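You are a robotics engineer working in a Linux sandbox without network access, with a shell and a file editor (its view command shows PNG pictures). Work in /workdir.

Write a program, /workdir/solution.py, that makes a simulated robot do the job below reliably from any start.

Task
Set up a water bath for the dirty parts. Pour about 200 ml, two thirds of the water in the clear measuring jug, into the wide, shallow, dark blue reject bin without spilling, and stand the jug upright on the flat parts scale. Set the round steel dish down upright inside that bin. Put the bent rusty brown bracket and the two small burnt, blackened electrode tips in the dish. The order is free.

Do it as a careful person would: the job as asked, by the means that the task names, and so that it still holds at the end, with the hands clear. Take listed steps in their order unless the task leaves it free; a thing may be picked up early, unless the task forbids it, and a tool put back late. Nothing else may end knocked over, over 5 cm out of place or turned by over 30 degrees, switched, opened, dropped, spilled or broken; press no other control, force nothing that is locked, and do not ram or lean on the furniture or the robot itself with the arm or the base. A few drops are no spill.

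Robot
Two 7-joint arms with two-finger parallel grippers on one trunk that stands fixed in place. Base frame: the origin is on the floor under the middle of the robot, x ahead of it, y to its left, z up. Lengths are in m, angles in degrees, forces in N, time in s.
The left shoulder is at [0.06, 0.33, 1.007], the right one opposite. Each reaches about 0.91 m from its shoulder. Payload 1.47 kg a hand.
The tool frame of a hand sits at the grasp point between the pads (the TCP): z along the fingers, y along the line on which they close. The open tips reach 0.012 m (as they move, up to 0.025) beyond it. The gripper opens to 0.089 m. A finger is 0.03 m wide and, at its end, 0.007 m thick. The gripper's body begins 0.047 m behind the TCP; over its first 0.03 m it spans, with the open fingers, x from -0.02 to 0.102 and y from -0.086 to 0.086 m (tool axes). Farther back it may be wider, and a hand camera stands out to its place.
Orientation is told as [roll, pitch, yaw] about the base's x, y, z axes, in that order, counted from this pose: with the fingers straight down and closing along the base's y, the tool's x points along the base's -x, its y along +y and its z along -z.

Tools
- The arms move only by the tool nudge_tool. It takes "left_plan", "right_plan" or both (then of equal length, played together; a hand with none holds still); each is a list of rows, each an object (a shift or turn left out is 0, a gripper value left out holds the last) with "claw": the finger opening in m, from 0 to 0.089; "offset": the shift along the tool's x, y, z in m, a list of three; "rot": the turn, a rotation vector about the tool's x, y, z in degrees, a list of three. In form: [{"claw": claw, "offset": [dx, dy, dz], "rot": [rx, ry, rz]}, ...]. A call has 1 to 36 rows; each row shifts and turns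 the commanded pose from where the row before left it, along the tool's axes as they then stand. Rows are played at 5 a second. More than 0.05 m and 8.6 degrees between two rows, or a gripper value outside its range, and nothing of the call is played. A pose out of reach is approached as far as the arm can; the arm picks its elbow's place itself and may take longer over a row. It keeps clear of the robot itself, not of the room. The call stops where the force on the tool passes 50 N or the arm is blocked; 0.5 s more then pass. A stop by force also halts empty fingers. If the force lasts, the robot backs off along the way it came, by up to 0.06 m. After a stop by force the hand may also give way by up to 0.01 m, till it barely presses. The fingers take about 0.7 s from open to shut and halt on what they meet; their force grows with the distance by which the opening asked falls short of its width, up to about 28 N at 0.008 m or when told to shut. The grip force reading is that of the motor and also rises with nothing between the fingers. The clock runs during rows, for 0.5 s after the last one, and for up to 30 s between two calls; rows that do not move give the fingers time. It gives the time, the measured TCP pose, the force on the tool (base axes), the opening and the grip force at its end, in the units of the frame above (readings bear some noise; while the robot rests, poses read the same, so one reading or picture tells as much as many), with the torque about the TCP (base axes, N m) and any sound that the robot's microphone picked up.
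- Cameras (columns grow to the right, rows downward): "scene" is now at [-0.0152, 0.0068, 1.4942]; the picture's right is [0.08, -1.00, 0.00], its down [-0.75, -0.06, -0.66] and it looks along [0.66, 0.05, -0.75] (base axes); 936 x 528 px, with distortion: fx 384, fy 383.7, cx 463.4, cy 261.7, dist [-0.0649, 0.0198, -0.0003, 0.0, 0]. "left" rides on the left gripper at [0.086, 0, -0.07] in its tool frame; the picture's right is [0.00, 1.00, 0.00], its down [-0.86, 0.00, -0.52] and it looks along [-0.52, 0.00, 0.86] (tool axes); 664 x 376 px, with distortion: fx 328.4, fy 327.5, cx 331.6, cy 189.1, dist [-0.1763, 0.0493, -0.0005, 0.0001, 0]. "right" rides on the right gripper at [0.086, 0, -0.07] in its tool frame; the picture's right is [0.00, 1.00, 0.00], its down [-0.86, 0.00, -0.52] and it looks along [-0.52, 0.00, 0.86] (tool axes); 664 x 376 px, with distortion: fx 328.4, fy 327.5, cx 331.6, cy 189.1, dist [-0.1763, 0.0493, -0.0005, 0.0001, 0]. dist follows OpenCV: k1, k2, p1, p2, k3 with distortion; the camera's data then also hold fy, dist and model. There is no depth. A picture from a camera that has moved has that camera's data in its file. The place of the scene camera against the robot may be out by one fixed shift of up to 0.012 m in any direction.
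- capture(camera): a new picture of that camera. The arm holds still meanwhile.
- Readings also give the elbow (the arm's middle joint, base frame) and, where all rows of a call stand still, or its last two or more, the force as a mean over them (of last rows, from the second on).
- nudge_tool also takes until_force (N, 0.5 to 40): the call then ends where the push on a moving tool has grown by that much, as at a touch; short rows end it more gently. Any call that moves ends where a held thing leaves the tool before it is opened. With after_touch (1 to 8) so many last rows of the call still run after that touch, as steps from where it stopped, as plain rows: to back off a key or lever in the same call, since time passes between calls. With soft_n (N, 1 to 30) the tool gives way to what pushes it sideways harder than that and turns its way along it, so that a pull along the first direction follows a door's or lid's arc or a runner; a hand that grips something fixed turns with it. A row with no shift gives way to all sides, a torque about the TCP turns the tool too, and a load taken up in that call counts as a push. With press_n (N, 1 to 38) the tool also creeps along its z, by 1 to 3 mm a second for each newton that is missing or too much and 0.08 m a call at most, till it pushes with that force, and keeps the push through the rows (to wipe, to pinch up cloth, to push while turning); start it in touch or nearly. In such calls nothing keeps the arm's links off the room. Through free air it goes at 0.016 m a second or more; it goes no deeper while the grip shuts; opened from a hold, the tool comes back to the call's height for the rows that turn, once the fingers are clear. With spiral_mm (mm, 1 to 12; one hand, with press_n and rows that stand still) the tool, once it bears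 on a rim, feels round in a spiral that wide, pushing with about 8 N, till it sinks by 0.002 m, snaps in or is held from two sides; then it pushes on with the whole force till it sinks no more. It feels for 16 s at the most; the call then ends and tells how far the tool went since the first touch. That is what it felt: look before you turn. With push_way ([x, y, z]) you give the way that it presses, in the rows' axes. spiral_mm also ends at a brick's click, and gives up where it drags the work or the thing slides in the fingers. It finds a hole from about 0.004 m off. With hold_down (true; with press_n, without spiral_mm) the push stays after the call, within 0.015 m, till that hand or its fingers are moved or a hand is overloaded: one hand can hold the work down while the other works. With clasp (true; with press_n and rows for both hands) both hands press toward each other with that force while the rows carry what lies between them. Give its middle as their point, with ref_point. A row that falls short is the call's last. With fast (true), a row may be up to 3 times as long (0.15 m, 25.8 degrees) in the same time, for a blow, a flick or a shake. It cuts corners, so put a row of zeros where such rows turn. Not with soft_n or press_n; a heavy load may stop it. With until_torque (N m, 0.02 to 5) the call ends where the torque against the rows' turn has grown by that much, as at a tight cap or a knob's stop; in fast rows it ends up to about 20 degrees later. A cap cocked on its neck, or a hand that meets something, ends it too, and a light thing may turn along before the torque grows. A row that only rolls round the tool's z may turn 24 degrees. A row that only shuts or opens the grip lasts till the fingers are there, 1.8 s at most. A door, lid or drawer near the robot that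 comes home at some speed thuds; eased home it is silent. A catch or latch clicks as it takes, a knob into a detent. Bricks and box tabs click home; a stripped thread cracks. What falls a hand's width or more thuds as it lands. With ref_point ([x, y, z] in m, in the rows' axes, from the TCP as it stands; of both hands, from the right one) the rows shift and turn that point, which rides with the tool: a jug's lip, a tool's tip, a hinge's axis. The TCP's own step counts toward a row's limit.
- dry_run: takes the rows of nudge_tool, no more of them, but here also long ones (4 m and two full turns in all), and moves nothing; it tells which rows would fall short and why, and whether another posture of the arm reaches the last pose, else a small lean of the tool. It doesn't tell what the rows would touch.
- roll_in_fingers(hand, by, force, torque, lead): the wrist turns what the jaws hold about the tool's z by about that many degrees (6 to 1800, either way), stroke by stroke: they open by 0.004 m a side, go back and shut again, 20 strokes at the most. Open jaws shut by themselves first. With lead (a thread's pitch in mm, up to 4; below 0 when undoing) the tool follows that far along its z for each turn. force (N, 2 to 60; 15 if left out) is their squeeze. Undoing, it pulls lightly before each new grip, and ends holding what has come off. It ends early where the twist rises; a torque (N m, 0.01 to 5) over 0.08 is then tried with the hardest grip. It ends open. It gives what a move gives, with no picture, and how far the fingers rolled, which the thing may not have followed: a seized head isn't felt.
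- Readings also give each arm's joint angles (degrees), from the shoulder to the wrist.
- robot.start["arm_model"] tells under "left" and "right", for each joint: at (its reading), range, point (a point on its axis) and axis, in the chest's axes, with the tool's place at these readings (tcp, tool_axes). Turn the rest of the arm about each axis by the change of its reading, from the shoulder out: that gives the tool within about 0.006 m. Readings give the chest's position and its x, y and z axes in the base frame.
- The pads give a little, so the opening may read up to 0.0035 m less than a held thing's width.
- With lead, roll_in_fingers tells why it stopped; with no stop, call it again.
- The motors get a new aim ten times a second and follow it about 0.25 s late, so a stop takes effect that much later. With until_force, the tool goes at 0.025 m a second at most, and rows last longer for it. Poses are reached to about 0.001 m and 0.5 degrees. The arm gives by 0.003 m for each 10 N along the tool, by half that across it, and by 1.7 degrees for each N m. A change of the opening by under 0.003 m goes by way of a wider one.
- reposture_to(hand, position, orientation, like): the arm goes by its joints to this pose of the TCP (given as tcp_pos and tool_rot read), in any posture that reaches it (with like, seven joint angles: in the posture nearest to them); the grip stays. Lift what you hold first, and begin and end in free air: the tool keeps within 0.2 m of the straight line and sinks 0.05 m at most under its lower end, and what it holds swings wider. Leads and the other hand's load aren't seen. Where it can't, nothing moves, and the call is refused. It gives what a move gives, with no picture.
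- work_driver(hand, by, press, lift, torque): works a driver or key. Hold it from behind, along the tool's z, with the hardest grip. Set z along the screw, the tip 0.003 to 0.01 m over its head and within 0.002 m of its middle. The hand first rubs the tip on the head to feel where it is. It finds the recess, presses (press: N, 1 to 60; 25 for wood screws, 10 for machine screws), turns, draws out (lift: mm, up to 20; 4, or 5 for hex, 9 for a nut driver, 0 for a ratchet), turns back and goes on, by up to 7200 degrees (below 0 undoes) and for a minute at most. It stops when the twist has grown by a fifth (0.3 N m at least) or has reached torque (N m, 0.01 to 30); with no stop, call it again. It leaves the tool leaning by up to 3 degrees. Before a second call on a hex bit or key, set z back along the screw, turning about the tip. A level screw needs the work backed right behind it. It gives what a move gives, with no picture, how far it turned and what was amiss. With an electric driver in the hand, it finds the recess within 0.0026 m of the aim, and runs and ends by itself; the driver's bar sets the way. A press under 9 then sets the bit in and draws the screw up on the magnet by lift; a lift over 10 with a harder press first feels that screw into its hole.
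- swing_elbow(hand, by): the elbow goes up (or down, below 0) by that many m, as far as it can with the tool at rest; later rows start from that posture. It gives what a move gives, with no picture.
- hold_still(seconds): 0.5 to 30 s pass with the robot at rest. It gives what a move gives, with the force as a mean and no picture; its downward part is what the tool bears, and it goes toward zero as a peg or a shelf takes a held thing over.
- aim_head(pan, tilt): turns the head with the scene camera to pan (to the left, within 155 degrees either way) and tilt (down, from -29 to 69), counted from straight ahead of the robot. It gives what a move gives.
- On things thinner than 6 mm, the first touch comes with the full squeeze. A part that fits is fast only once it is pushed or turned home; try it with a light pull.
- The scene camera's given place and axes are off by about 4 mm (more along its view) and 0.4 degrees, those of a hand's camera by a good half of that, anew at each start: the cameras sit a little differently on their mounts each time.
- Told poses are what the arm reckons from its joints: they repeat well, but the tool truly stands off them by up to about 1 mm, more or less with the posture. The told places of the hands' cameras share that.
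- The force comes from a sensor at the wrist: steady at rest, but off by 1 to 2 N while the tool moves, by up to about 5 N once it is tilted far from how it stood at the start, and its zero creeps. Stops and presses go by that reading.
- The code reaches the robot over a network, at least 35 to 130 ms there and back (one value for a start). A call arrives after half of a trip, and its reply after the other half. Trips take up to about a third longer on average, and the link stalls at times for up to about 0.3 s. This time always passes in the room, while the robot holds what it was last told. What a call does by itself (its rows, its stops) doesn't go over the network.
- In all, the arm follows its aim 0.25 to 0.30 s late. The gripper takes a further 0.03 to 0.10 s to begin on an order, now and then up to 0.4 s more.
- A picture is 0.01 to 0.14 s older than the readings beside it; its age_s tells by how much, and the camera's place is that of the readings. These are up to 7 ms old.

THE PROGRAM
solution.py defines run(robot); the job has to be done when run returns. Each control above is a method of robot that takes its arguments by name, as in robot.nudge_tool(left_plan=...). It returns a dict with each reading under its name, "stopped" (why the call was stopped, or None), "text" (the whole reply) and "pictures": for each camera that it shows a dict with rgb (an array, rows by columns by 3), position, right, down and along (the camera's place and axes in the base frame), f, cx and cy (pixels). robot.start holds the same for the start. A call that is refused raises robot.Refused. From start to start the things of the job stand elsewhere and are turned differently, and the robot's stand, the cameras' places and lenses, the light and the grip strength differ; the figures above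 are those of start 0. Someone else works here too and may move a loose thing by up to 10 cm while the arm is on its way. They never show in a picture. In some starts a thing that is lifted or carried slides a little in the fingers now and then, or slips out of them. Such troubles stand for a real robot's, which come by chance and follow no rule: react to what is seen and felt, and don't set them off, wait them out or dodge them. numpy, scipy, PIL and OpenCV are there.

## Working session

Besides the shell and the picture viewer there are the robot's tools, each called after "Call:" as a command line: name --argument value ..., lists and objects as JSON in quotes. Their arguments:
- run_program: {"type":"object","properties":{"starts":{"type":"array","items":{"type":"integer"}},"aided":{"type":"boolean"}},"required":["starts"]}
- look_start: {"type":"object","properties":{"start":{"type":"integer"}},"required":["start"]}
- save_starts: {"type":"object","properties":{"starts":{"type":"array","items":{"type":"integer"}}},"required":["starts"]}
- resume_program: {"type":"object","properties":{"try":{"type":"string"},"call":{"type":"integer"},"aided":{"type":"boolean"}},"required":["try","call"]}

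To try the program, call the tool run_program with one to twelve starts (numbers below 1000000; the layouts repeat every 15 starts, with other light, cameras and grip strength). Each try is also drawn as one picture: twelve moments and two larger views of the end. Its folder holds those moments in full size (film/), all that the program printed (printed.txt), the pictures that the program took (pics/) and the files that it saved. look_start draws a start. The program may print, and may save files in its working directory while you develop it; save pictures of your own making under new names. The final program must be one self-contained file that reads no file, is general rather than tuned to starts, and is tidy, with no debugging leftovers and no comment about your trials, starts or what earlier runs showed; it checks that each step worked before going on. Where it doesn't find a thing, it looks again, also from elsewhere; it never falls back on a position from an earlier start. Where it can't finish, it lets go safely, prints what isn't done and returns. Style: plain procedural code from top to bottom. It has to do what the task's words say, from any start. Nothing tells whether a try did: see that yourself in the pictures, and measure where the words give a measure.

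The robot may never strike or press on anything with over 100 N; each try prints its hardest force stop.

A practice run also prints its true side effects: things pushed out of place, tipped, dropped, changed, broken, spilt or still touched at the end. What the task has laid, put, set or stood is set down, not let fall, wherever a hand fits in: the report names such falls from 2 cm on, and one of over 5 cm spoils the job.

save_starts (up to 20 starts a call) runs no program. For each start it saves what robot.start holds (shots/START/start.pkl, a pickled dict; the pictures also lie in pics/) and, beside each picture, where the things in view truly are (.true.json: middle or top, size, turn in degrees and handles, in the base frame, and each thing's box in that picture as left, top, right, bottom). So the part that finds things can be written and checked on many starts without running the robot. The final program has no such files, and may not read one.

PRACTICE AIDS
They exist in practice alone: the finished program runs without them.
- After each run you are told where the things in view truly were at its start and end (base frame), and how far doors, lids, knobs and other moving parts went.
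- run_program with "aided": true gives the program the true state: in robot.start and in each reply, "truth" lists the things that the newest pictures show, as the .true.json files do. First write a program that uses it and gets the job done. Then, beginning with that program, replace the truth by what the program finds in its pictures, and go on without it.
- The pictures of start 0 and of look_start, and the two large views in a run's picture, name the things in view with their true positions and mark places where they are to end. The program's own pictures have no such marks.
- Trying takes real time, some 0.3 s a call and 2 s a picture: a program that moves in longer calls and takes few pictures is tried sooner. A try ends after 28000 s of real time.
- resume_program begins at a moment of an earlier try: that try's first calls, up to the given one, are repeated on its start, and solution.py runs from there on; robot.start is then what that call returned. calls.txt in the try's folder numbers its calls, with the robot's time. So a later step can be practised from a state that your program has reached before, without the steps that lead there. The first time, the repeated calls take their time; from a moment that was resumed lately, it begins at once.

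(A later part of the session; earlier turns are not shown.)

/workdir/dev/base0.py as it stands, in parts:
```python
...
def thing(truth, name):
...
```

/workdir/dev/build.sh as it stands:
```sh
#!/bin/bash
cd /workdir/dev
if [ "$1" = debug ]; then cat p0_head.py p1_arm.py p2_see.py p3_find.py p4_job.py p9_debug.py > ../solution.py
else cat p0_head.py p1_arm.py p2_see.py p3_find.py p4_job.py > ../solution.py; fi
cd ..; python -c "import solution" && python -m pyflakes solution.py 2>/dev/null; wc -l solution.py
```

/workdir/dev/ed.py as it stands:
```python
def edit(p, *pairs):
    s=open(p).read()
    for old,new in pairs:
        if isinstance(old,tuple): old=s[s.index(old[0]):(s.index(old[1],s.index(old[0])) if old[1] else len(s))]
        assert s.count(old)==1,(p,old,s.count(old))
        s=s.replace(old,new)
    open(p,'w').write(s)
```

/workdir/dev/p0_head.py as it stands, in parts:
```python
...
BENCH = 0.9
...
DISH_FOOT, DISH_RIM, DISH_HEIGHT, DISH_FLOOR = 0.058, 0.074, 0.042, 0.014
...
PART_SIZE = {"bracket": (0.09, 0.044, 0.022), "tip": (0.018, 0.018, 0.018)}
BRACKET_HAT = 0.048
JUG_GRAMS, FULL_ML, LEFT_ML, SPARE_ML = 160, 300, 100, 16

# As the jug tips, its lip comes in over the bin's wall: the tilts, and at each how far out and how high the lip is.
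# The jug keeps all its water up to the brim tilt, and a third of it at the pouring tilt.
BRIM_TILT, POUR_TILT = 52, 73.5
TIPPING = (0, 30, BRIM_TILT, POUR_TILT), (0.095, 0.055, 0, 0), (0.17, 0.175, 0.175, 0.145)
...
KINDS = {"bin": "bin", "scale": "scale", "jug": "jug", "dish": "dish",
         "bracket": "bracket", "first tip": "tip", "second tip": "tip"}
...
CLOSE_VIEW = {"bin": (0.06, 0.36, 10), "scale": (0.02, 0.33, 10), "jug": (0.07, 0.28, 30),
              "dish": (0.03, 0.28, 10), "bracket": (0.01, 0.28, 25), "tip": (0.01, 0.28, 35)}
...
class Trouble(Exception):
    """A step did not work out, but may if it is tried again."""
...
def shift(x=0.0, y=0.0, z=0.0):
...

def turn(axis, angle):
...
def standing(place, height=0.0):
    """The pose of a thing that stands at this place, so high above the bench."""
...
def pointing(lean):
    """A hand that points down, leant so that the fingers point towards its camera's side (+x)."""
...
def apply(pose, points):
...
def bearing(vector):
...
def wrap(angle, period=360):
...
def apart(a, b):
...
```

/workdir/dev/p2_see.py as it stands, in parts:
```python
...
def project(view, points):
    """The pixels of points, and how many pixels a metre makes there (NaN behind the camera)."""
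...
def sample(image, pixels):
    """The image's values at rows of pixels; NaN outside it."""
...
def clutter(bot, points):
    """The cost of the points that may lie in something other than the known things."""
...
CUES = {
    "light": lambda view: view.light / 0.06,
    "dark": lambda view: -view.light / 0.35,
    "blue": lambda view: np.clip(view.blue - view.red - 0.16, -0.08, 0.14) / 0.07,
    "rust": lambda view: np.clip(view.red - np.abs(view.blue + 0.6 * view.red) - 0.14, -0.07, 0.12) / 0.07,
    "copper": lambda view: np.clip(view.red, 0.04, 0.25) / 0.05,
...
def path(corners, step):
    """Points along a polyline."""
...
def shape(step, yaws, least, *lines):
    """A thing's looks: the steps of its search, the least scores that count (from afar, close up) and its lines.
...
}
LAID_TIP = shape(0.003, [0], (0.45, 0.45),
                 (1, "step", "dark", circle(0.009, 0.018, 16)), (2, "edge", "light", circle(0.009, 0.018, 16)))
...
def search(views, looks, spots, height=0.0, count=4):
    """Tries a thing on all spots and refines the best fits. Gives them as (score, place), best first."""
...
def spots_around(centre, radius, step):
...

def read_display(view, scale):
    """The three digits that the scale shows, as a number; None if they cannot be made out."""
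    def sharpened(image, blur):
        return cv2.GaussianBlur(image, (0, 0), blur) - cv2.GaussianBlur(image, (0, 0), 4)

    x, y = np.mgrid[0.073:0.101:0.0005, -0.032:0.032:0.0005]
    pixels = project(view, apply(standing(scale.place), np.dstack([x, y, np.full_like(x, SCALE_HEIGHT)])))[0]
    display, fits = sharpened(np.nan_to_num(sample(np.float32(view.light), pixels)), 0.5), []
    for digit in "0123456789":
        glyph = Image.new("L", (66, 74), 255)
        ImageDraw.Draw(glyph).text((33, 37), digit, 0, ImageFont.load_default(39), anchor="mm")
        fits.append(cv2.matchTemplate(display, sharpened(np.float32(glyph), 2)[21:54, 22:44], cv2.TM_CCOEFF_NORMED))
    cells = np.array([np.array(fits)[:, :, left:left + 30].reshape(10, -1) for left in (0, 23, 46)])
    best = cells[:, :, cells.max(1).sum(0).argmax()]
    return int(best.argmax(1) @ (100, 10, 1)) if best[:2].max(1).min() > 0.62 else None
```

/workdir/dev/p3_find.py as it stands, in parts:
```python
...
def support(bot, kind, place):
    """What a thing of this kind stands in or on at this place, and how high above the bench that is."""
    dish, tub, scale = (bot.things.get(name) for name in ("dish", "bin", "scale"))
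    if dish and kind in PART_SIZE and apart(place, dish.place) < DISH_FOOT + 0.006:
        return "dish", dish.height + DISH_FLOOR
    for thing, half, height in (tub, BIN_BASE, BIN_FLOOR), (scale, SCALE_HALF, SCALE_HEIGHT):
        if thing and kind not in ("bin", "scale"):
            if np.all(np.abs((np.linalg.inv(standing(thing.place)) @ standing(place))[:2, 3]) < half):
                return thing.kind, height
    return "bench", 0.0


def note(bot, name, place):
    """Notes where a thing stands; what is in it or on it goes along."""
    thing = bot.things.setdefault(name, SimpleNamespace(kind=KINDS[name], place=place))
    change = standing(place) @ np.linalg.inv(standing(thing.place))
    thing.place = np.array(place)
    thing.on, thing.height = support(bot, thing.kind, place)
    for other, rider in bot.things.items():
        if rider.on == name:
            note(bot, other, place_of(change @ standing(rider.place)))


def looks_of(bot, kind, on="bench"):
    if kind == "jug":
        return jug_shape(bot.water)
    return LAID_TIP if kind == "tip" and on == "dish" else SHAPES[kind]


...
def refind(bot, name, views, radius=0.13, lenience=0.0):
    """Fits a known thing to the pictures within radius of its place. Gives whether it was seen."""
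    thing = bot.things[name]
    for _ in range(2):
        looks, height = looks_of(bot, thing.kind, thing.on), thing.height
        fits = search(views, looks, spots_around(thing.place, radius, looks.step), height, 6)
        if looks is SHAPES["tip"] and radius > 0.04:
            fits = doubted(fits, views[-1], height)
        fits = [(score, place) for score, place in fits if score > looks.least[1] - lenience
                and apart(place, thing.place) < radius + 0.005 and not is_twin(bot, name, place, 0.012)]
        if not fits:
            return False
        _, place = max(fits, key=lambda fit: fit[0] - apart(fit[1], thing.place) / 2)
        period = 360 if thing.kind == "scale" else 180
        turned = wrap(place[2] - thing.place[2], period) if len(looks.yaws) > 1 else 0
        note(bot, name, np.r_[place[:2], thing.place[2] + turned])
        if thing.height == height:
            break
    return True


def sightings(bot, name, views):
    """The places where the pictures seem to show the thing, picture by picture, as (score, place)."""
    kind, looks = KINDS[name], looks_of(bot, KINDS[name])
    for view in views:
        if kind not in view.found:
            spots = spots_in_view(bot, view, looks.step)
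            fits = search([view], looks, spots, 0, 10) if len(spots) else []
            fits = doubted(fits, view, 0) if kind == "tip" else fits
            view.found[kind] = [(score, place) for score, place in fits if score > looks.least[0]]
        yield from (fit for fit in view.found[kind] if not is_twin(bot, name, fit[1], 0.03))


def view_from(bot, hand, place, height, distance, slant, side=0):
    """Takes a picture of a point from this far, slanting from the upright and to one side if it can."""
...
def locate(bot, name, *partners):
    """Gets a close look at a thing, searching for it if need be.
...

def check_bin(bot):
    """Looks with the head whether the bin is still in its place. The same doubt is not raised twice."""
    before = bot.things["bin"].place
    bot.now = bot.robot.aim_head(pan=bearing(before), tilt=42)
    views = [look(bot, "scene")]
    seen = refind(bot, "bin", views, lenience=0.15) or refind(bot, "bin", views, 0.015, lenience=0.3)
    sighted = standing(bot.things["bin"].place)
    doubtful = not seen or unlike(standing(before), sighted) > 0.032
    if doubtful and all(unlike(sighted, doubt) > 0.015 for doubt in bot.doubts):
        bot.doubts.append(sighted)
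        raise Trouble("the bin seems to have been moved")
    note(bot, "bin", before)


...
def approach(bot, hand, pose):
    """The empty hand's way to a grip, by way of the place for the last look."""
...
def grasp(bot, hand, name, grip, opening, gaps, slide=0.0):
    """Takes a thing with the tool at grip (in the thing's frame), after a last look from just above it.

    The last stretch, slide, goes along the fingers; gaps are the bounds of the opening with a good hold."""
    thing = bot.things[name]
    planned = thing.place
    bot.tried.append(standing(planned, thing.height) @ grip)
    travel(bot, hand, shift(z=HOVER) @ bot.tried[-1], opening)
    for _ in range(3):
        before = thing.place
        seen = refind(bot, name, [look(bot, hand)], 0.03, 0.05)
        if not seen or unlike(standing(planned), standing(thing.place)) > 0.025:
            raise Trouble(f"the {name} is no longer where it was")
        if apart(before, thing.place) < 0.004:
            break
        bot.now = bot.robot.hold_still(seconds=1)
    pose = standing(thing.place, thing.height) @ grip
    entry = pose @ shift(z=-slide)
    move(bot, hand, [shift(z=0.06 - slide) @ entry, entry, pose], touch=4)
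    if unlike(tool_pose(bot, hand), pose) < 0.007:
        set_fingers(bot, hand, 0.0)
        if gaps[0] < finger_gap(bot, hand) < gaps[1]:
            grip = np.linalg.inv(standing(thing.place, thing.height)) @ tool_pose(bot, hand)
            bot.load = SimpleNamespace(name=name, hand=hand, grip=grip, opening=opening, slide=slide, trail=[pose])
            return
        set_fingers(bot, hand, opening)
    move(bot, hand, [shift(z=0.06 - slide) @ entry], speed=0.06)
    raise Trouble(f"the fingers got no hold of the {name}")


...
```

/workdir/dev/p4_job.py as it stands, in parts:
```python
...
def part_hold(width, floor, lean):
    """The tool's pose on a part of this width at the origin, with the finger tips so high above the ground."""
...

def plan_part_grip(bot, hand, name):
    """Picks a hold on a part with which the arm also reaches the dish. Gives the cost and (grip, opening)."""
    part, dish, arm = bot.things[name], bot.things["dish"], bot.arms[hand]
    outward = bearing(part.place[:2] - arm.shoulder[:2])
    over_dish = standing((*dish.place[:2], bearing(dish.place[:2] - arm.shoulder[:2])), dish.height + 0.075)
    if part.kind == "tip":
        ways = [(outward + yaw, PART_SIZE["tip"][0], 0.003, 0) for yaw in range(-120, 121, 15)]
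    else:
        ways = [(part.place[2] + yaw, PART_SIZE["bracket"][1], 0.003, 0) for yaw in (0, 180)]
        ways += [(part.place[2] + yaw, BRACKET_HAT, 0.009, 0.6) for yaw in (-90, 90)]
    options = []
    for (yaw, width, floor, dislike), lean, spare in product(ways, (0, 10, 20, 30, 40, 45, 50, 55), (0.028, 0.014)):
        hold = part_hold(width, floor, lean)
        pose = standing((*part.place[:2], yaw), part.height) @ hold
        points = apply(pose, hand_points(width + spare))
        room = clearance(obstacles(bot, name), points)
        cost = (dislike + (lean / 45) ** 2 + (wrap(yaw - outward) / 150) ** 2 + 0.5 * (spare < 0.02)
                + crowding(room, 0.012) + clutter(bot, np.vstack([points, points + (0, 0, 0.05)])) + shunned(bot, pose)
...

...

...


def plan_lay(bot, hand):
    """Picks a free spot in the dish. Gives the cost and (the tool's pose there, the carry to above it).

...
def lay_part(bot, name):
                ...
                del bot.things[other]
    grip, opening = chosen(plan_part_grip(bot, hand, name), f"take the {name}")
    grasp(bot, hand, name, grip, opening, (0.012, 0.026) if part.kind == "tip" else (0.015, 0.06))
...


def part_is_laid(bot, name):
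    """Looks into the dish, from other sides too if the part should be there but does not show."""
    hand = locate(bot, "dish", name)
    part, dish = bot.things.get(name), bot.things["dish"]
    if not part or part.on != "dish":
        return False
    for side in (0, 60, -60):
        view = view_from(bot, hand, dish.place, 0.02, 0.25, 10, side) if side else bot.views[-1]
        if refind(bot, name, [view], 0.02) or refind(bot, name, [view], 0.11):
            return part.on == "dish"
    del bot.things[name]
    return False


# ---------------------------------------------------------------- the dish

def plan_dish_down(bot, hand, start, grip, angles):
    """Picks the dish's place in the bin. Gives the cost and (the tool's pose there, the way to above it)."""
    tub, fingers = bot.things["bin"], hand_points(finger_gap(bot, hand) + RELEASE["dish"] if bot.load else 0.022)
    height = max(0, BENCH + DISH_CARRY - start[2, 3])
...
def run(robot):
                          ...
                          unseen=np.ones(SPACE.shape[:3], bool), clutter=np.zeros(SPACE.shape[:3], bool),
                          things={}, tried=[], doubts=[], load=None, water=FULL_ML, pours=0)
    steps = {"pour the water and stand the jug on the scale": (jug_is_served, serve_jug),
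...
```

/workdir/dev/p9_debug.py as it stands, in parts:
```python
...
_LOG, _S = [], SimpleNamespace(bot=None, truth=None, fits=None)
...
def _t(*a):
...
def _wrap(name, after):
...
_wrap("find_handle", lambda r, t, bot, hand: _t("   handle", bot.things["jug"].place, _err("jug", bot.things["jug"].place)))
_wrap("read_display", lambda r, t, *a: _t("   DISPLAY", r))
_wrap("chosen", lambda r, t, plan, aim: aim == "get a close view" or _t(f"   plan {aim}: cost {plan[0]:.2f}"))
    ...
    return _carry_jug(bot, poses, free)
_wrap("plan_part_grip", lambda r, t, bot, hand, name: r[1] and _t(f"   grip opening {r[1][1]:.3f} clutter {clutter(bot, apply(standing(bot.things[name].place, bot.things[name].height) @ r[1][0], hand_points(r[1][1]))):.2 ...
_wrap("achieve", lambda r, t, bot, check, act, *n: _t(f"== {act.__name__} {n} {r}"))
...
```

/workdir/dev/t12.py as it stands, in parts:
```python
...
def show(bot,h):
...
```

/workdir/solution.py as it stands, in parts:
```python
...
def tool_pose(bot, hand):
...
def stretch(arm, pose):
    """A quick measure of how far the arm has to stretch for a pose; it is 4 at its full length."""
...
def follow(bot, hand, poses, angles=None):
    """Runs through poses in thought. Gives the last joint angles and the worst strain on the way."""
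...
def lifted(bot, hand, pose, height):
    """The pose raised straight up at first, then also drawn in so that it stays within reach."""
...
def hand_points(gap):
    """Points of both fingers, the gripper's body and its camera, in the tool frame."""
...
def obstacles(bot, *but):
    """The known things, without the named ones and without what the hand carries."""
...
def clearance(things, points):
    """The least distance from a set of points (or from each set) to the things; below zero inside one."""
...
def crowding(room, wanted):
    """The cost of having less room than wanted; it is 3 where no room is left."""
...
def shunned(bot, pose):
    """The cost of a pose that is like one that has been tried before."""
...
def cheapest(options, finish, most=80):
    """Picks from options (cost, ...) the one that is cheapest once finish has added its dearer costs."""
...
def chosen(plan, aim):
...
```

```bash
cd /workdir/dev; python - <<'E'
from ed import edit
edit('p0_head.py',
('''BRACKET_HAT = 0.048
''','''BRACKET_HAT = 0.048
# The corners of the bracket's profile, as (x, z) from its middle.
BRACKET_PROFILE = (-0.045, -0.006), (-0.026, -0.01), (-0.021, 0.011), (0.021, 0.011), (0.026, -0.01), (0.045, -0.006)
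# How far from the dish's middle a part may be to count as in it.
IN_DISH = {"bracket": 0.04, "tip": 0.06}
'''))
edit('p2_see.py',
('LAID_TIP = shape(0.003, [0], (0.45, 0.45),','LAID_TIP = shape(0.003, [0], (0.48, 0.48),'),
('''def read_display(''','''def rust_patches(views, pose):
    """Cuts out of each picture how rusty it is around a pose, as (view, the patch's corner, the patch)."""
    patches = []
    for view in views:
        middle, scale = project(view, pose[:3, 3])
        rust = cv2.morphologyEx(np.float32(np.clip(CUES["rust"](view), -1, 1)), cv2.MORPH_CLOSE, np.ones((5, 5)))
        row = np.arange(-int(0.08 * scale[0]), int(0.08 * scale[0]))
        pixels = np.float32(np.dstack(np.meshgrid(row, row)) + middle)
        patches.append((view, pixels[0, 0], np.nan_to_num(sample(rust * ~view.hidden, pixels))))
    return patches


def overlap(patches, pose):
    """How well the bracket, with its middle at this pose, covers the rust and nothing else; 1 at best."""
    corners, shares = apply(pose, [(x, y, z) for x, z in BRACKET_PROFILE for y in (-0.022, 0.022)]), []
    for view, corner, rust in patches:
        pixels, mask = np.int32(16 * (project(view, corners)[0] - corner)), np.zeros(rust.shape, np.uint8)
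        for k in range(0, len(corners) - 2, 2):
            cv2.fillConvexPoly(mask, pixels[[k, k + 1, k + 3, k + 2]], 1, shift=4)
        shares.append(rust[mask > 0].sum() / (rust[rust > 0].sum() + 1))
    return np.mean(shares)


def fit_bracket(views, near):
    """Fits the bracket to the pictures near a pose, whichever way it lies. Gives the overlap and its middle's pose."""
    def climb(pose, moves):
        while True:
            trials = [pose] + [pose @ step for step in moves]
            scores = [overlap(patches, trial) for trial in trials]
            if np.argmax(scores) == 0:
                return scores[0], pose
            pose = trials[np.argmax(scores)]

    patches = rust_patches(views, near)
    fits = [(0, near @ turn("z", yaw) @ turn("x", roll)) for yaw in range(0, 180, 45) for roll in range(0, 360, 90)]
    for size, count in zip((1, 0.5, 0.25, 0.12, 0.06), (16, 8, 4, 2, 2)):
        moves = [shift(*(0.012 * size * sign * axis)) for axis in np.eye(3) for sign in (-1, 1)]
        moves += [turn(axis, 20 * size * sign) for axis in "xyz" for sign in (-1, 1)]
        fits = sorted((climb(pose, moves) for _, pose in fits[:count]), key=lambda fit: -fit[0])
    return fits[0]


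def read_display('''))
edit('p3_find.py',
('apart(place, dish.place) < DISH_FOOT + 0.006:','apart(place, dish.place) < IN_DISH[kind]:'),
('''    thing.place = np.array(place)
''','''    thing.place, thing.askew = np.array(place), None
'''),
('''def looks_of(''','''def footing(thing):
    """The pose of a thing's underside. Of a bracket that lies askew, this is the side that faces down the most."""
    if thing.askew is None:
        return standing(thing.place, thing.height)
    roll = max(range(0, 360, 90), key=lambda roll: (thing.askew @ turn("x", roll))[2, 2])
    return thing.askew @ turn("x", roll) @ shift(z=-PART_SIZE["bracket"][1 if roll % 180 else 2] / 2)


def looks_of('''),
('''    thing = bot.things[name]
    for _ in range(2):
        looks, height''','''    thing = bot.things[name]
    if thing.askew is not None:
        return overlap(rust_patches(views, thing.askew), thing.askew) > 0.5
    for _ in range(2):
        looks, height'''),
('''def sightings(''','''def places_in_dish(bot, kind, view, count):
    """Up to count places where a picture shows a part of this kind in the dish. The bracket's corners look like tips."""
    dish, looks, places = bot.things["dish"], looks_of(bot, kind, "dish"), []
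    height, rivals = dish.height + DISH_FLOOR, [thing for thing in obstacles(bot) if thing.kind == "bracket" != kind]
    fits = [(score - 0.25 * (clearance(rivals, standing(place, height)[None, :3, 3]) < 0.004), place)
            for score, place in search([view], looks, spots_around(dish.place, 0.056, looks.step), height, 12)]
    for score, place in sorted(fits, key=lambda fit: -fit[0]):
        if score > looks.least[1] and all(apart(place, other) > 0.014 for other in places):
            places.append(place)
    return [place for place in places[:count] if support(bot, kind, place)[0] == "dish"]


def sightings('''),
('''def check_bin(''','''def find_tilt(bot, hand):
    """Finds how the bracket lies, from three sides: once it has been handled, it may lean on something."""
    part, views = bot.things["bracket"], bot.views[-1:]
    views += [view_from(bot, hand, part.place, *CLOSE_VIEW["bracket"], side) for side in (50, -50)]
    score, pose = fit_bracket(views, standing(part.place, part.height + 0.02))
    if score < 0.55:
        raise Trouble("it cannot be made out how the bracket lies")
    part.askew = pose


def check_bin('''),
('''    bot.tried.append(standing(planned, thing.height) @ grip)
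''','''    bot.tried.append(footing(thing) @ grip)
'''),
('''    pose = standing(thing.place, thing.height) @ grip
    entry = pose @ shift(z=-slide)
''','''    pose = footing(thing) @ grip
    entry = pose @ shift(z=-slide)
    bot.handled.add(name)
'''),
('''            grip = np.linalg.inv(standing(thing.place, thing.height)) @ tool_pose(bot, hand)
''','''            grip = np.linalg.inv(footing(thing)) @ tool_pose(bot, hand)
'''))
edit('p4_job.py',
(('def plan_part_grip','def plan_lay'),'''def part_ways(part, outward):
    """The ways to pinch a part, as (the pinch's pose on its footing, its width, the finger tips' height, dislike)."""
    if part.kind == "tip":
        return [(turn("z", outward + yaw - part.place[2]), PART_SIZE["tip"][0], 0.003, 0) for yaw in range(-120, 121, 15)]
    upright = 1 if part.askew is None else part.askew[:3, 2] @ footing(part)[:3, 2]
    width, ways = PART_SIZE["bracket"][1 if abs(upright) > 0.5 else 2], []
    for x, rise in [(0, 0)] if part.askew is None else product((-0.03, -0.02, 0, 0.02, 0.03), (0, 0.003, 0.006)):
        ways += [(shift(x) @ turn("z", yaw), width, 0.003 + rise, 20 * abs(x) + 80 * rise) for yaw in (0, 180)]
        if upright > 0.5 and x == 0:
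            ways += [(turn("z", yaw), BRACKET_HAT, 0.009 + rise, 0.6 + 80 * rise) for yaw in (-90, 90)]
    return ways


def plan_part_grip(bot, hand, name):
    """Picks a hold on a part with which the arm also reaches the dish. Gives the cost and (grip, opening)."""
    part, dish, arm = bot.things[name], bot.things["dish"], bot.arms[hand]
    outward, leans = bearing(part.place[:2] - arm.shoulder[:2]), (0, 10, 20, 30, 40, 45, 50, 55)
    over_dish = standing((*dish.place[:2], bearing(dish.place[:2] - arm.shoulder[:2])), dish.height + 0.075)
    options = []
    for (way, width, floor, dislike), lean, spare in product(part_ways(part, outward), leans, (0.028, 0.014)):
        hold = part_hold(width, floor, lean)
        pose = footing(part) @ way @ hold
        points = apply(pose, hand_points(width + spare))
        ground = np.where(np.hypot(*(points[:, :2] - dish.place[:2]).T) < DISH_FOOT, dish.height + DISH_FLOOR, part.height)
        room = min(clearance(obstacles(bot, name), points), 4 * np.min(points[:, 2] - BENCH - ground))
        cost = (dislike + (lean / 45) ** 2 + (wrap(bearing(pose[:3, 1]) + 90 - outward) / 150) ** 2 + 0.5 * (spare < 0.02)
                + crowding(room, 0.012) + clutter(bot, np.vstack([points, points + (0, 0, 0.05)])) + shunned(bot, pose)
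                + stretch(arm, shift(z=0.04) @ pose) + min(6, stretch(arm, over_dish @ hold)))
        options.append((cost, pose, width + spare))

    def finish(pose, opening):
        cost = follow(bot, hand, approach(bot, hand, pose) + [lifted(bot, hand, pose, 0.16)])[1]
        return cost, (np.linalg.inv(footing(part)) @ pose, opening)

    return cheapest(options, finish)


'''),
('''    grip, opening = chosen(plan_part_grip(''','''    if name == "bracket" and name in bot.handled:
        find_tilt(bot, hand)
    grip, opening = chosen(plan_part_grip('''),
(('def part_is_laid','# ---------------------------------------------------------------- the dish'),'''def part_is_laid(bot, name):
    """Looks into the dish, from other sides too if the part should be there but does not show."""
    hand, part = locate(bot, "dish", name), bot.things.get(name)
    if part and part.on != "dish":
        return False
    names = [other for other, thing in bot.things.items()
             if other != name and thing.kind == KINDS[name] and thing.on == "dish"] + [name]
    for side in (0, 60, -60) if part else (0,):
        view = view_from(bot, hand, bot.things["dish"].place, 0.02, 0.25, 10, side) if side else bot.views[-1]
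        places = places_in_dish(bot, KINDS[name], view, len(names))
        for other, place in zip(names, places):
            note(bot, other, place)
        if len(places) == len(names):
            return True
    bot.things.pop(name, None)
    return False


'''),
('things={}, tried=[], doubts=[], load=None,','things={}, handled=set(), tried=[], doubts=[], load=None,'))
edit('p9_debug.py',
('''_wrap("read_display"''','''_wrap("fit_bracket", lambda r, t, *a: _t("   TILT %.2f" % r[0], r[1][:3, 3], "x", r[1][:3, 0], "z", r[1][:3, 2], f"{t:.1f}s"))
_wrap("places_in_dish", lambda r, t, bot, kind, view, count: _t(f"   in dish {kind} {len(r)}/{count}", [np.round(p[:2] - bot.things["dish"].place[:2], 3).tolist() for p in r], " ".join(f"{s:.2f}" for s, p in _S.fits[:4]), f"{t:.1f}s"))
_wrap("read_display"'''),
('apply(standing(bot.things[name].place, bot.things[name].height) @ r[1][0]','apply(footing(bot.things[name]) @ r[1][0]'))
E
python - <<'E'
import sys; sys.path.insert(0,'/workdir/dev')
from lib import *
for yaw in (0,40,-100): 
    p=turn("z",yaw)@pointing(30); print(yaw, wrap(bearing(p[:3,1])+90))
E
./build.sh; awk 'length>120{print FNR": "length}' ../solution.py; grep -n "" ../runs/022_start112/calls.txt | sed -n '1,3p;112,128p' | cut -c1-120
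```

```text
0 0.0
40 40.0
-100 -100.0
1500 solution.py
860: 121
1294: 122
1314: 123
1316: 122
1:1 3.8 s reposture_to
2:2 4.6 s nudge_tool
3:3 8.2 s reposture_to
112:112 219.6 s capture
113:113 221.6 s nudge_tool
114:114 222.8 s reposture_to
115:115 224.4 s nudge_tool
116:116 229.2 s nudge_tool
117:117 229.3 s capture
118:118 231.0 s hold_still
119:119 231.1 s capture
120:120 234.7 s nudge_tool
121:121 236.4 s nudge_tool
122:122 238.4 s nudge_tool
123:123 239.4 s reposture_to
124:124 240.7 s nudge_tool
125:125 241.7 s nudge_tool
126:126 241.8 s capture
127:127 243.6 s nudge_tool
128:128 244.6 s reposture_to
```

```bash
cd /workdir/dev; python - <<'E'
from ed import edit
edit('p3_find.py',('''    """Up to count places where a picture shows a part of this kind in the dish. The bracket's corners look like tips."""
    dish, looks, places = bot.things["dish"], looks_of(bot, kind, "dish"), []
    height, rivals = dish.height + DISH_FLOOR, [thing for thing in obstacles(bot) if thing.kind == "bracket" != kind]
''','''    """Up to count places where a picture shows a part of this kind in the dish.

    Fits of a tip are marked down on the bracket, whose corners look much like one."""
    dish, looks, places = bot.things["dish"], looks_of(bot, kind, "dish"), []
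    height = dish.height + DISH_FLOOR
    rivals = [thing for thing in obstacles(bot) if thing.kind == "bracket" and kind == "tip"]
'''))
edit('p4_job.py',
('''        return [(turn("z", outward + yaw - part.place[2]), PART_SIZE["tip"][0], 0.003, 0) for yaw in range(-120, 121, 15)]
''','''        yaws = outward - part.place[2] + np.arange(-120, 121, 15)
        return [(turn("z", yaw), PART_SIZE["tip"][0], 0.003, 0) for yaw in yaws]
'''),
('''        ground = np.where(np.hypot(*(points[:, :2] - dish.place[:2]).T) < DISH_FOOT, dish.height + DISH_FLOOR, part.height)
        room = min(clearance(obstacles(bot, name), points), 4 * np.min(points[:, 2] - BENCH - ground))
        cost = (dislike + (lean / 45) ** 2 + (wrap(bearing(pose[:3, 1]) + 90 - outward) / 150) ** 2 + 0.5 * (spare < 0.02)
''','''        in_dish = np.hypot(*(points[:, :2] - dish.place[:2]).T) < DISH_FOOT
        ground = BENCH + np.where(in_dish, dish.height + DISH_FLOOR, part.height)
        room = min(clearance(obstacles(bot, name), points), 4 * np.min(points[:, 2] - ground))
        twist = wrap(bearing(pose[:3, 1]) + 90 - outward)
        cost = (dislike + (lean / 45) ** 2 + (twist / 150) ** 2 + 0.5 * (spare < 0.02)
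'''))
E
./build.sh; awk 'length>120{print FNR": "length}' ../solution.py; ./build.sh debug; awk '$2>165 && $2<183' ../runs/022_start112/calls.txt
```

```text
1506 solution.py
1596 solution.py
80 170.7 s nudge_tool
81 172.3 s hold_still
82 173.3 s nudge_tool
83 176.2 s nudge_tool
84 177.8 s nudge_tool
85 179.4 s reposture_to
86 180.6 s nudge_tool
87 181.7 s nudge_tool
88 181.8 s capture
```

Call:
run_program --starts '[112,106]'

```text
start 112: the program ran to its end; ended at 511 s after 276 calls; force stops 0; side effects: none; picture: runs/023_start112/film.png
truly, at the start (base frame, m): measuring jug middle [0.517, -0.33, 0.972], turned -164.0 degrees; blue reject bin middle [0.512, 0.05, 0.95], turned 180.0 degrees; parts scale pan top [0.592, -0.544, 0.918], turned 90.0 degrees; steel parts dish middle [0.739, 0.242, 0.921], turned -123.0 degrees; reject bin top [0.512, 0.05, 0.904], turned 180.0 degrees; bent rusty bracket middle [0.819, 0.434, 0.911], turned 68.0 degrees; burnt electrode tip middle [0.462, 0.566, 0.909], turned 140.0 degrees; burnt electrode tip middle [0.689, 0.56, 0.909], turned 55.0 degrees
truly, at the end (base frame, m): measuring jug middle [0.59, -0.559, 0.99], turned -92.0 degrees; blue reject bin middle [0.512, 0.05, 0.95], turned 180.0 degrees; parts scale pan top [0.592, -0.544, 0.918], turned 90.0 degrees; steel parts dish middle [0.521, 0.02, 0.925], turned -115.0 degrees; reject bin top [0.512, 0.05, 0.904], turned 180.0 degrees; bent rusty bracket middle [0.537, 0.015, 0.929], turned 61.0 degrees; burnt electrode tip middle [0.484, -0.003, 0.927], turned 125.0 degrees; burnt electrode tip middle [0.503, 0.032, 0.927], turned 32.0 degrees
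truly, parts that move: parts scale tare button slides from 0 (shut) to 2 (open) mm: -0 at the start, -0 to -0 on the way, -0 at the end
Trouble: the left hand was stopped in row 7 (left hand): the held thing left the tool; the commanded pose is now the measured one.
The water bath is set up.
clock 510.8 pictures 56 water 87

start 106: the program ran to its end; ended at 372 s after 197 calls; force stops 0; side effects: none; picture: runs/023_start106/film.png
truly, at the start (base frame, m): measuring jug middle [0.68, 0.274, 0.972], turned -122.0 degrees; blue reject bin middle [0.426, 0.493, 0.95], turned -24.0 degrees; parts scale pan top [0.783, 0.124, 0.918], turned 135.0 degrees; steel parts dish middle [0.223, 0.668, 0.921], turned 135.0 degrees; reject bin top [0.426, 0.493, 0.904], turned -24.0 degrees; bent rusty bracket middle [0.266, 0.967, 0.911], turned -10.0 degrees; burnt electrode tip middle [0.132, 0.814, 0.909], turned 32.0 degrees
truly, at the end (base frame, m): measuring jug middle [0.795, 0.103, 0.99], turned -66.0 degrees; blue reject bin middle [0.426, 0.493, 0.95], turned -24.0 degrees; parts scale pan top [0.783, 0.124, 0.918], turned 135.0 degrees; steel parts dish middle [0.412, 0.466, 0.925], turned 132.0 degrees; reject bin top [0.426, 0.493, 0.904], turned -24.0 degrees; bent rusty bracket middle [0.408, 0.458, 0.929], turned -14.0 degrees; burnt electrode tip middle [0.437, 0.49, 0.927], turned -153.0 degrees; burnt electrode tip middle [0.402, 0.501, 0.927], turned 28.0 degrees
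truly, parts that move: parts scale tare button slides from 0 (shut) to 2 (open) mm: -0 at the start, -0 to -0 on the way, -0 at the end
The water bath is set up.
clock 372.3 pictures 43 water 93
```

Call:
resume_program --try "022_start112" --call 84

```text
start 112: the program ran to its end; ended at 926 s after 445 calls; force stops 0; side effects: bad bracket on the floor; worn tip on the floor; picture: runs/024_start112/film.png
truly, at the start (base frame, m): measuring jug middle [0.517, -0.33, 0.972], turned -164.0 degrees; blue reject bin middle [0.512, 0.05, 0.95], turned 180.0 degrees; parts scale pan top [0.592, -0.544, 0.918], turned 90.0 degrees; steel parts dish middle [0.739, 0.242, 0.921], turned -123.0 degrees; reject bin top [0.512, 0.05, 0.904], turned 180.0 degrees; bent rusty bracket middle [0.819, 0.434, 0.911], turned 68.0 degrees; burnt electrode tip middle [0.462, 0.566, 0.909], turned 140.0 degrees; burnt electrode tip middle [0.689, 0.56, 0.909], turned 55.0 degrees
truly, at the end (base frame, m): measuring jug middle [0.591, -0.557, 0.99], turned -85.0 degrees; blue reject bin middle [0.512, 0.05, 0.95], turned 179.0 degrees; parts scale pan top [0.592, -0.544, 0.918], turned 90.0 degrees; steel parts dish middle [0.516, 0.028, 0.925], turned -160.0 degrees; reject bin top [0.512, 0.05, 0.904], turned 179.0 degrees; burnt electrode tip middle [0.544, 0.016, 0.927], turned 102.0 degrees
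truly, parts that move: parts scale tare button slides from 0 (shut) to 2 (open) mm: -0 at the start, -0 to -0 on the way, -0 at the end
Trouble: the bracket is nowhere to be seen.
Trouble: the left hand was stopped in row 11 (left hand): the held thing left the tool; the commanded pose is now the measured one.
Trouble: the left hand was stopped in row 6 (left hand): the held thing left the tool; the commanded pose is now the measured one.
Trouble: the second tip is nowhere to be seen.
Trouble: the bracket is nowhere to be seen.
Trouble: the left arm finds no way.
Trouble: the left arm finds no way.
Trouble: the left arm finds no way.
Trouble: the left arm finds no way.
Trouble: the left arm finds no way.
Not done: put the bracket in the dish; put the second tip in the dish.
clock 926.2 pictures 88 water 105
```

```bash
cd /workdir; grep -v "move  off" runs/024_start112/trace.txt | cut -c1-170 | grep -v "^ *[0-9.]* look #.*close_in" | awk 'NR<=95'
```

```text
 186.4 look #0 scene look_around<survey
 188.3 look #1 scene look_around<survey
 190.0 look #2 scene look_around<survey
 190.0    survey bin [ 0.512  0.056 89.625] 13.0s
 190.0    survey scale [ 0.618 -0.542 -0.75 ] 13.0s
 190.0    survey jug [ 0.59  -0.536  0.   ] 13.0s
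 190.0    survey dish [0.745 0.246 0.   ] 13.0s
 190.0    survey first tip [0.458 0.57  0.   ] 13.0s
 190.0    survey second tip [0.683 0.571 0.   ] 13.0s
 190.0 == survey () True
 206.6 look #3 right view_from<jug_is_served
 206.6    refind scale True [ 0.609 -0.541 -0.75 ] on bench  | 0.64@0 0.34@1 0.29@31 0.20@59 0.1s
 206.6    DISPLAY 265
 206.6    refind jug True [ 0.589 -0.539 -0.   ] on scale  | 0.66@0 0.13@19 0.11@19 0.11@34 0.0s
 206.6 == serve_jug () True
 217.2    refind dish True [0.74  0.244 0.   ] on bench  | 0.76@0 0.32@21 0.30@10 0.27@20 0.0s
 217.2    in dish bracket 0/1 [] -0.19 -0.19 -0.19 -0.19 0.1s
 225.3 look #5 scene look_around<sightings
 227.8 look #6 scene look_around<sightings
 230.2 look #7 scene look_around<sightings
 234.5 look #8 left view_from<look_closer
 239.3    refind bracket False [ 0.602  1.129 45.   ] on bench  | 0.29@74 0.23@58 0.23@58 0.21@45 0.1s
 245.4    refind bracket True [ 0.54   1.097 91.25 ] on bench  | 0.39@0 0.28@28 0.27@29 0.27@29 0.1s
 250.9    refind bracket False [ 0.54   1.097 91.25 ] on bench  | 0.33@19 0.30@15 0.25@13 0.25@13 0.1s
 256.1 look #12 left view_from<look_closer
 258.9 look #13 left view_from<look_closer
 266.8 look #14 right view_from<look_closer
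 269.7 look #15 right view_from<look_closer
 273.3 look #16 right view_from<look_closer
 273.3 !! TROUBLE Missing('the bracket is nowhere to be seen')
 273.3 == lay_part ('bracket',) False
 283.2    refind dish True [0.739 0.244 0.   ] on bench  | 0.74@0 0.33@9 0.27@19 0.26@22 0.0s
 288.2    refind first tip True [0.458 0.567 0.   ] on bench  | 0.73@0 -1.08@49 -1.13@129 -1.13@117 0.0s
 288.2    grip opening 0.046 clutter 0.00 0.3s
 288.2    plan take the first tip: cost 0.20
 297.7 look #19 left grasp<outer
 297.7    refind first tip True [0.463 0.567 0.   ] on bench  | 0.76@0 0.51@5 0.40@37 0.27@30 0.0s
 299.5 look #20 left grasp<outer
 299.5    refind first tip True [0.462 0.568 0.   ] on bench  | 0.80@0 0.48@5 0.47@7 0.27@30 0.0s
 304.6    shut 0.0176
 304.6    GRASPED first tip tcp [0.46  0.566 0.932] z [ 0.3   0.17 -0.94] gap 0.0176 F [-0.1, 0.0, 0.0] q [-29, -10, -2, 141, 0, 29, 0]
 304.6    lay free False room 0.0109 carry 0.100 tilt 0 0.9s
 304.6    plan reach into the dish: cost 0.90
 328.8 look #21 left lay_part<achieve
 328.8    refind dish True [0.74  0.243 0.   ] on bench  | 0.65@0 0.30@14 0.27@11 0.27@19 0.0s
 333.4    move the force on the tool changed by as much as w off [0.001 0.    0.008] tcp [0.768 0.249 0.946] z [ 0.29  0.17 -0.94] gap 0.0176 F [-0.3, 0.2, 0.1] q [0, 40,
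 343.1    refind dish True [0.738 0.243 0.   ] on bench  | 0.72@0 0.33@8 0.30@14 0.28@20 0.0s
 343.1    in dish tip 1/1 [[0.028, 0.008]] 0.81 0.56 0.33 0.19 0.0s
 343.1 == lay_part ('first tip',) True
 348.3    refind dish True [0.738 0.243 0.   ] on bench  | 0.74@0 0.31@17 0.30@16 0.29@15 0.0s
 354.9    refind second tip True [0.686 0.561 0.   ] on bench  | 0.79@0 0.63@3 -0.43@115 -1.05@120 0.0s
 354.9    grip opening 0.046 clutter 0.00 0.3s
 354.9    plan take the second tip: cost 0.20
 365.5 look #25 left grasp<outer
 365.5    refind second tip True [0.69  0.562 0.   ] on bench  | 0.87@0 0.58@6 0.54@5 0.48@6 0.0s
 367.3 look #26 left grasp<outer
 367.3    refind second tip True [0.69  0.562 0.   ] on bench  | 0.87@0 0.59@6 0.47@6 0.44@6 0.0s
 372.3    shut 0.0176
 372.3    GRASPED second tip tcp [0.689 0.562 0.93 ] z [ 0.16  0.06 -0.99] gap 0.0176 F [0.2, 0.2, -0.4] q [-19, 34, -2, 78, 1, 58, -1]
 372.3    lay free False room 0.0102 carry 0.100 tilt 0 0.7s
 372.3    plan reach into the dish: cost 1.79
 381.8    move the held thing left the tool; the commanded p off [-0.047  0.192  0.026] tcp [0.691 0.466 1.03 ] z [ 0.17  0.   -0.99] gap 0.0 F [-0.1, 0.1, -1.2] q [-15, 
 381.8 !! TROUBLE Trouble('the left hand was stopped in row 11 (left hand): the held thing left the tool; the commanded pose is now the measured one')
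 392.1    refind dish True [0.74  0.244 0.   ] on bench  | 0.80@0 0.33@17 0.30@18 0.29@19 0.0s
 398.6    refind second tip False [  0.692   0.465 -19.266] on bench  | 0.72@135 -1.05@59 -1.05@74 -1.05@49 0.0s
 410.5    refind second tip True [  0.558   0.477 -19.266] on bench  | 0.55@0 -1.06@185 -1.07@210 -1.08@52 0.0s
 418.5    refind second tip True [  0.553   0.481 -19.266] on bench  | 0.86@0 0.65@6 0.55@6 -1.00@121 0.0s
 418.5    grip opening 0.046 clutter 0.00 0.3s
 418.5    plan take the second tip: cost 0.20
 431.3 look #31 left grasp<outer
 431.3    refind second tip True [  0.557   0.486 -19.266] on bench  | 0.78@0 0.48@6 0.46@6 0.26@29 0.0s
 433.1 look #32 left grasp<outer
 433.1    refind second tip True [  0.557   0.486 -19.266] on bench  | 0.78@0 0.48@6 0.46@6 0.38@36 0.0s
 438.8    shut 0.0176
 438.8    GRASPED second tip tcp [0.555 0.485 0.933] z [ 0.33  0.1  -0.94] gap 0.0176 F [-0.1, -0.5, 2.0] q [-15, 0, -2, 130, 1, 30, -1]
 438.8    lay free False room 0.0124 carry 0.130 tilt 0 0.8s
 438.8    plan reach into the dish: cost 1.20
 445.6    move the held thing left the tool; the commanded p off [-0.174  0.247  0.053] tcp [0.55  0.484 1.06 ] z [ 0.33  0.1  -0.94] gap 0.0 F [0.1, 0.0, -0.4] q [-15, -
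 445.6 !! TROUBLE Trouble('the left hand was stopped in row 6 (left hand): the held thing left the tool; the commanded pose is now the measured one')
 457.3    refind dish True [0.738 0.243 0.   ] on bench  | 0.73@0 0.36@8 0.32@18 0.30@20 0.0s
 464.2    refind second tip False [  0.553   0.486 -19.232] on bench  | -1.06@51 -1.06@34 -1.06@68 -1.07@125 0.1s
 474.4    refind second tip False [  0.553   0.486 -19.232] on bench  | -1.01@124 -1.08@29 -1.09@60 -1.09@8 0.0s
 485.4    refind second tip False [0.69  0.562 0.   ] on bench  | -0.33@127 -0.33@125 -0.38@111 -1.05@118 0.0s
 495.7    refind second tip False [0.69  0.562 0.   ] on bench  | -0.16@120 -0.32@102 -0.38@123 -1.06@76 0.0s
 502.4    refind second tip False [0.462 0.568 0.   ] on bench  | -1.11@60 -1.12@118 -1.13@112 -1.13@110 0.0s
 512.4    refind second tip False [0.462 0.568 0.   ] on bench  | -0.33@121 -0.70@62 -1.09@65 -1.09@60 0.0s
 519.1    refind second tip False [0.416 0.573 0.   ] on bench  | -1.06@92 -1.06@96 -1.06@111 -1.07@81 0.0s
 529.1    refind second tip False [0.416 0.573 0.   ] on bench  | -0.33@124 -0.71@44 -1.06@103 -1.09@91 0.0s
 541.7 look #42 scene look_around<sightings
 544.1 look #43 scene look_around<sightings
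 546.5 look #44 scene look_around<sightings
 550.8 look #45 left view_from<look_closer
 553.7 look #46 left view_from<look_closer
 556.5 look #47 left view_from<look_closer
 564.1 look #48 right view_from<look_closer
```

```bash
cd /workdir/dev; head -12 ../runs/024_start112/trace.txt | cut -c1-170 | head -3; awk '$1>=78 && $1<=92' ../runs/024_start112/calls.txt; ls ../runs/024_start112/pics | grep png | head -30 | tr '\n' ' '; ls ../runs/024_start112/film
```

```text
 186.4 look #0 scene look_around<survey
 188.3 look #1 scene look_around<survey
 190.0 look #2 scene look_around<survey
78 156.3 s nudge_tool
79 158.1 s nudge_tool
80 172.2 s nudge_tool
81 173.8 s hold_still
82 174.7 s nudge_tool
83 176.7 s nudge_tool
84 178.3 s nudge_tool
85 180.3 s nudge_tool
86 183.6 s reposture_to
87 185.0 s nudge_tool
88 186.4 s aim_head
89 186.5 s capture
90 188.3 s aim_head
91 188.4 s capture
92 190.0 s aim_head
112_scene.png 114_scene.png 116_scene.png 120_right.png 128_left.png 133_scene.png 135_scene.png 137_scene.png 140_left.png 143_left.png 148_left.png 152_left.png 156_left.png 160_left.png 165_right.png 168_right.png 172_right.png 178_left.png 183_left.png 188_left.png 190_left.png 196_left.png 205_left.png 211_left.png 216_left.png 221_left.png 224_left.png 236_left.png 241_left.png 248_left.png 00_0s.png
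01_47s.png
02_106s.png
03_153s.png
04_225s.png
05_287s.png
06_454s.png
07_547s.png
08_643s.png
09_752s.png
10_815s.png
11_926s.png
```

View /workdir/runs/024_start112/film.png

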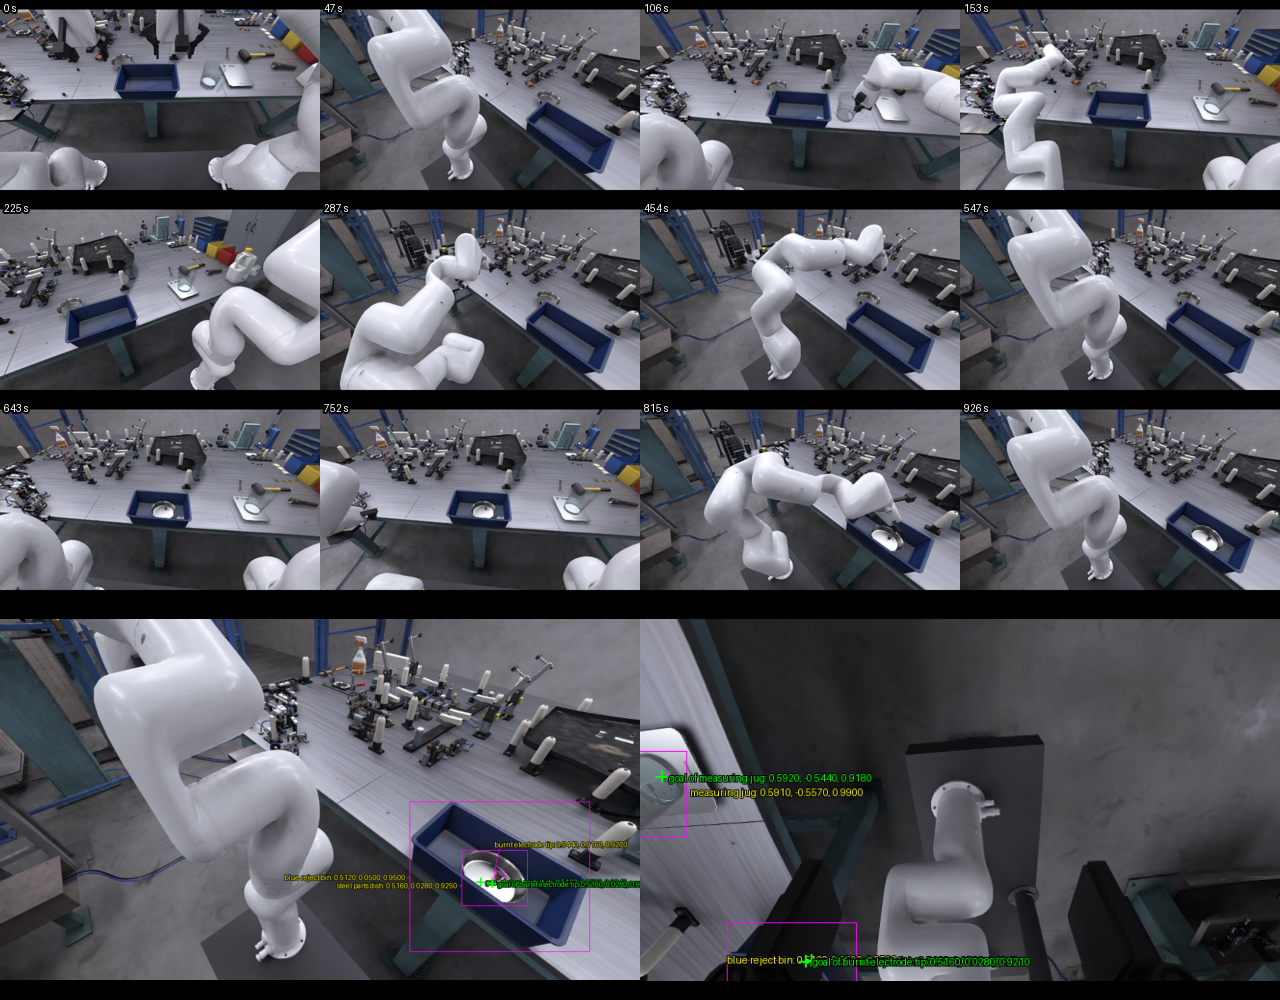

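```bash
cd /workdir; grep -n -B5 "finds no way" runs/024_start112/trace.txt | cut -c1-200 | head -24; grep -h "lay free" runs/02[0-4]*/trace.txt | awk '{print $4,$8}' | sort | uniq -c; cat dev/t13.py | head -30
```

```text
224- 827.4 look #80 left view_from<close_in
225- 827.4    refind second tip False [0.771 0.243 0.   ] on bench  | -0.33@123 -0.33@131 -1.10@113 -1.11@111 0.0s
226- 838.0    move  off [-0.     0.001  0.   ] tcp [0.698 0.147 1.043] z [ 0.52  0.7  -0.49] gap 0.0889 F [0.5, 0.1, 0.2] q [38, 32, -6, 78, -60, 76, 105]
227- 838.0 look #81 left view_from<close_in
228- 838.0    refind second tip False [0.771 0.243 0.   ] on bench  | -0.33@121 -1.11@118 -1.12@85 -1.12@110 0.0s
229: 848.6 !! TROUBLE Trouble('the left arm finds no way')
230- 855.4    move  off [ 0.001  0.    -0.001] tcp [0.462 0.067 1.096] z [ 0.55 -0.36 -0.75] gap 0.0889 F [0.0, 0.7, -0.2] q [33, -27, 0, 139, 0, 26, 0]
231- 855.4 look #82 left view_from<close_in
232- 855.4    refind dish True [  0.519   0.029 -39.7  ] on bin  | 0.77@0 0.34@20 0.30@23 0.29@19 0.0s
233: 863.1 !! TROUBLE Trouble('the left arm finds no way')
234- 870.0    move  off [ 0. -0.  0.] tcp [0.463 0.066 1.097] z [ 0.55 -0.36 -0.75] gap 0.0889 F [0.3, 0.4, -0.3] q [34, -26, -1, 139, -1, 26, 1]
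235- 870.0 look #83 left view_from<close_in
236- 870.0    refind dish True [  0.519   0.029 -39.7  ] on bin  | 0.77@0 0.33@21 0.29@22 0.29@15 0.0s
237: 877.6 !! TROUBLE Trouble('the left arm finds no way')
238- 884.7    move  off [0.    0.    0.001] tcp [0.463 0.067 1.097] z [ 0.55 -0.36 -0.75] gap 0.0889 F [0.1, 0.5, -0.3] q [33, -26, 0, 139, 0, 26, -1]
239- 884.7 look #84 left view_from<close_in
240- 884.7    refind dish True [  0.519   0.031 -39.7  ] on bin  | 0.76@0 0.30@22 0.29@17 0.28@21 0.0s
241: 892.5 !! TROUBLE Trouble('the left arm finds no way')
242- 899.5    move  off [ 0.  0. -0.] tcp [0.463 0.068 1.096] z [ 0.55 -0.36 -0.75] gap 0.0889 F [0.1, 0.6, -0.1] q [34, -27, -1, 139, -1, 26, 1]
243- 899.5 look #85 left view_from<close_in
244- 899.5    refind dish True [  0.519   0.029 -39.7  ] on bin  | 0.81@0 0.32@16 0.30@20 0.29@13 0.0s
245: 907.9 !! TROUBLE Trouble('the left arm finds no way')
     29 False 0.050
      2 False 0.070
      3 False 0.075
     25 False 0.100
      5 False 0.130
     12 True 0.050
      5 True 0.075
      7 True 0.100
      2 True 0.130
      1 True 0.160
# planner with the clutter carved from recorded pictures
from t12 import *
from multiprocessing import Pool
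def one(run):
    n=int(run.split('start')[-1])%15; w=world(n); unseen=np.ones(SPACE.shape[:3],bool)
    for bot,v,l in replay(run):
        if l['tag'].startswith('grasp'): break
        bot.unseen=unseen; carve(bot,v); unseen=bot.unseen
    w.clutter=bot.clutter
    return run[-11:]+' '+str(n)+' '+min((show(w,h) for h in HANDS),key=lambda s:99 if 'NONE' in s else float(s.split()[1]))
if __name__=='__main__':
    R=sorted(glob.glob('/workdir/runs/01[346]_*'))
    with Pool(4) as p:
        for s in p.imap(one,R): print(s,flush=True)
```

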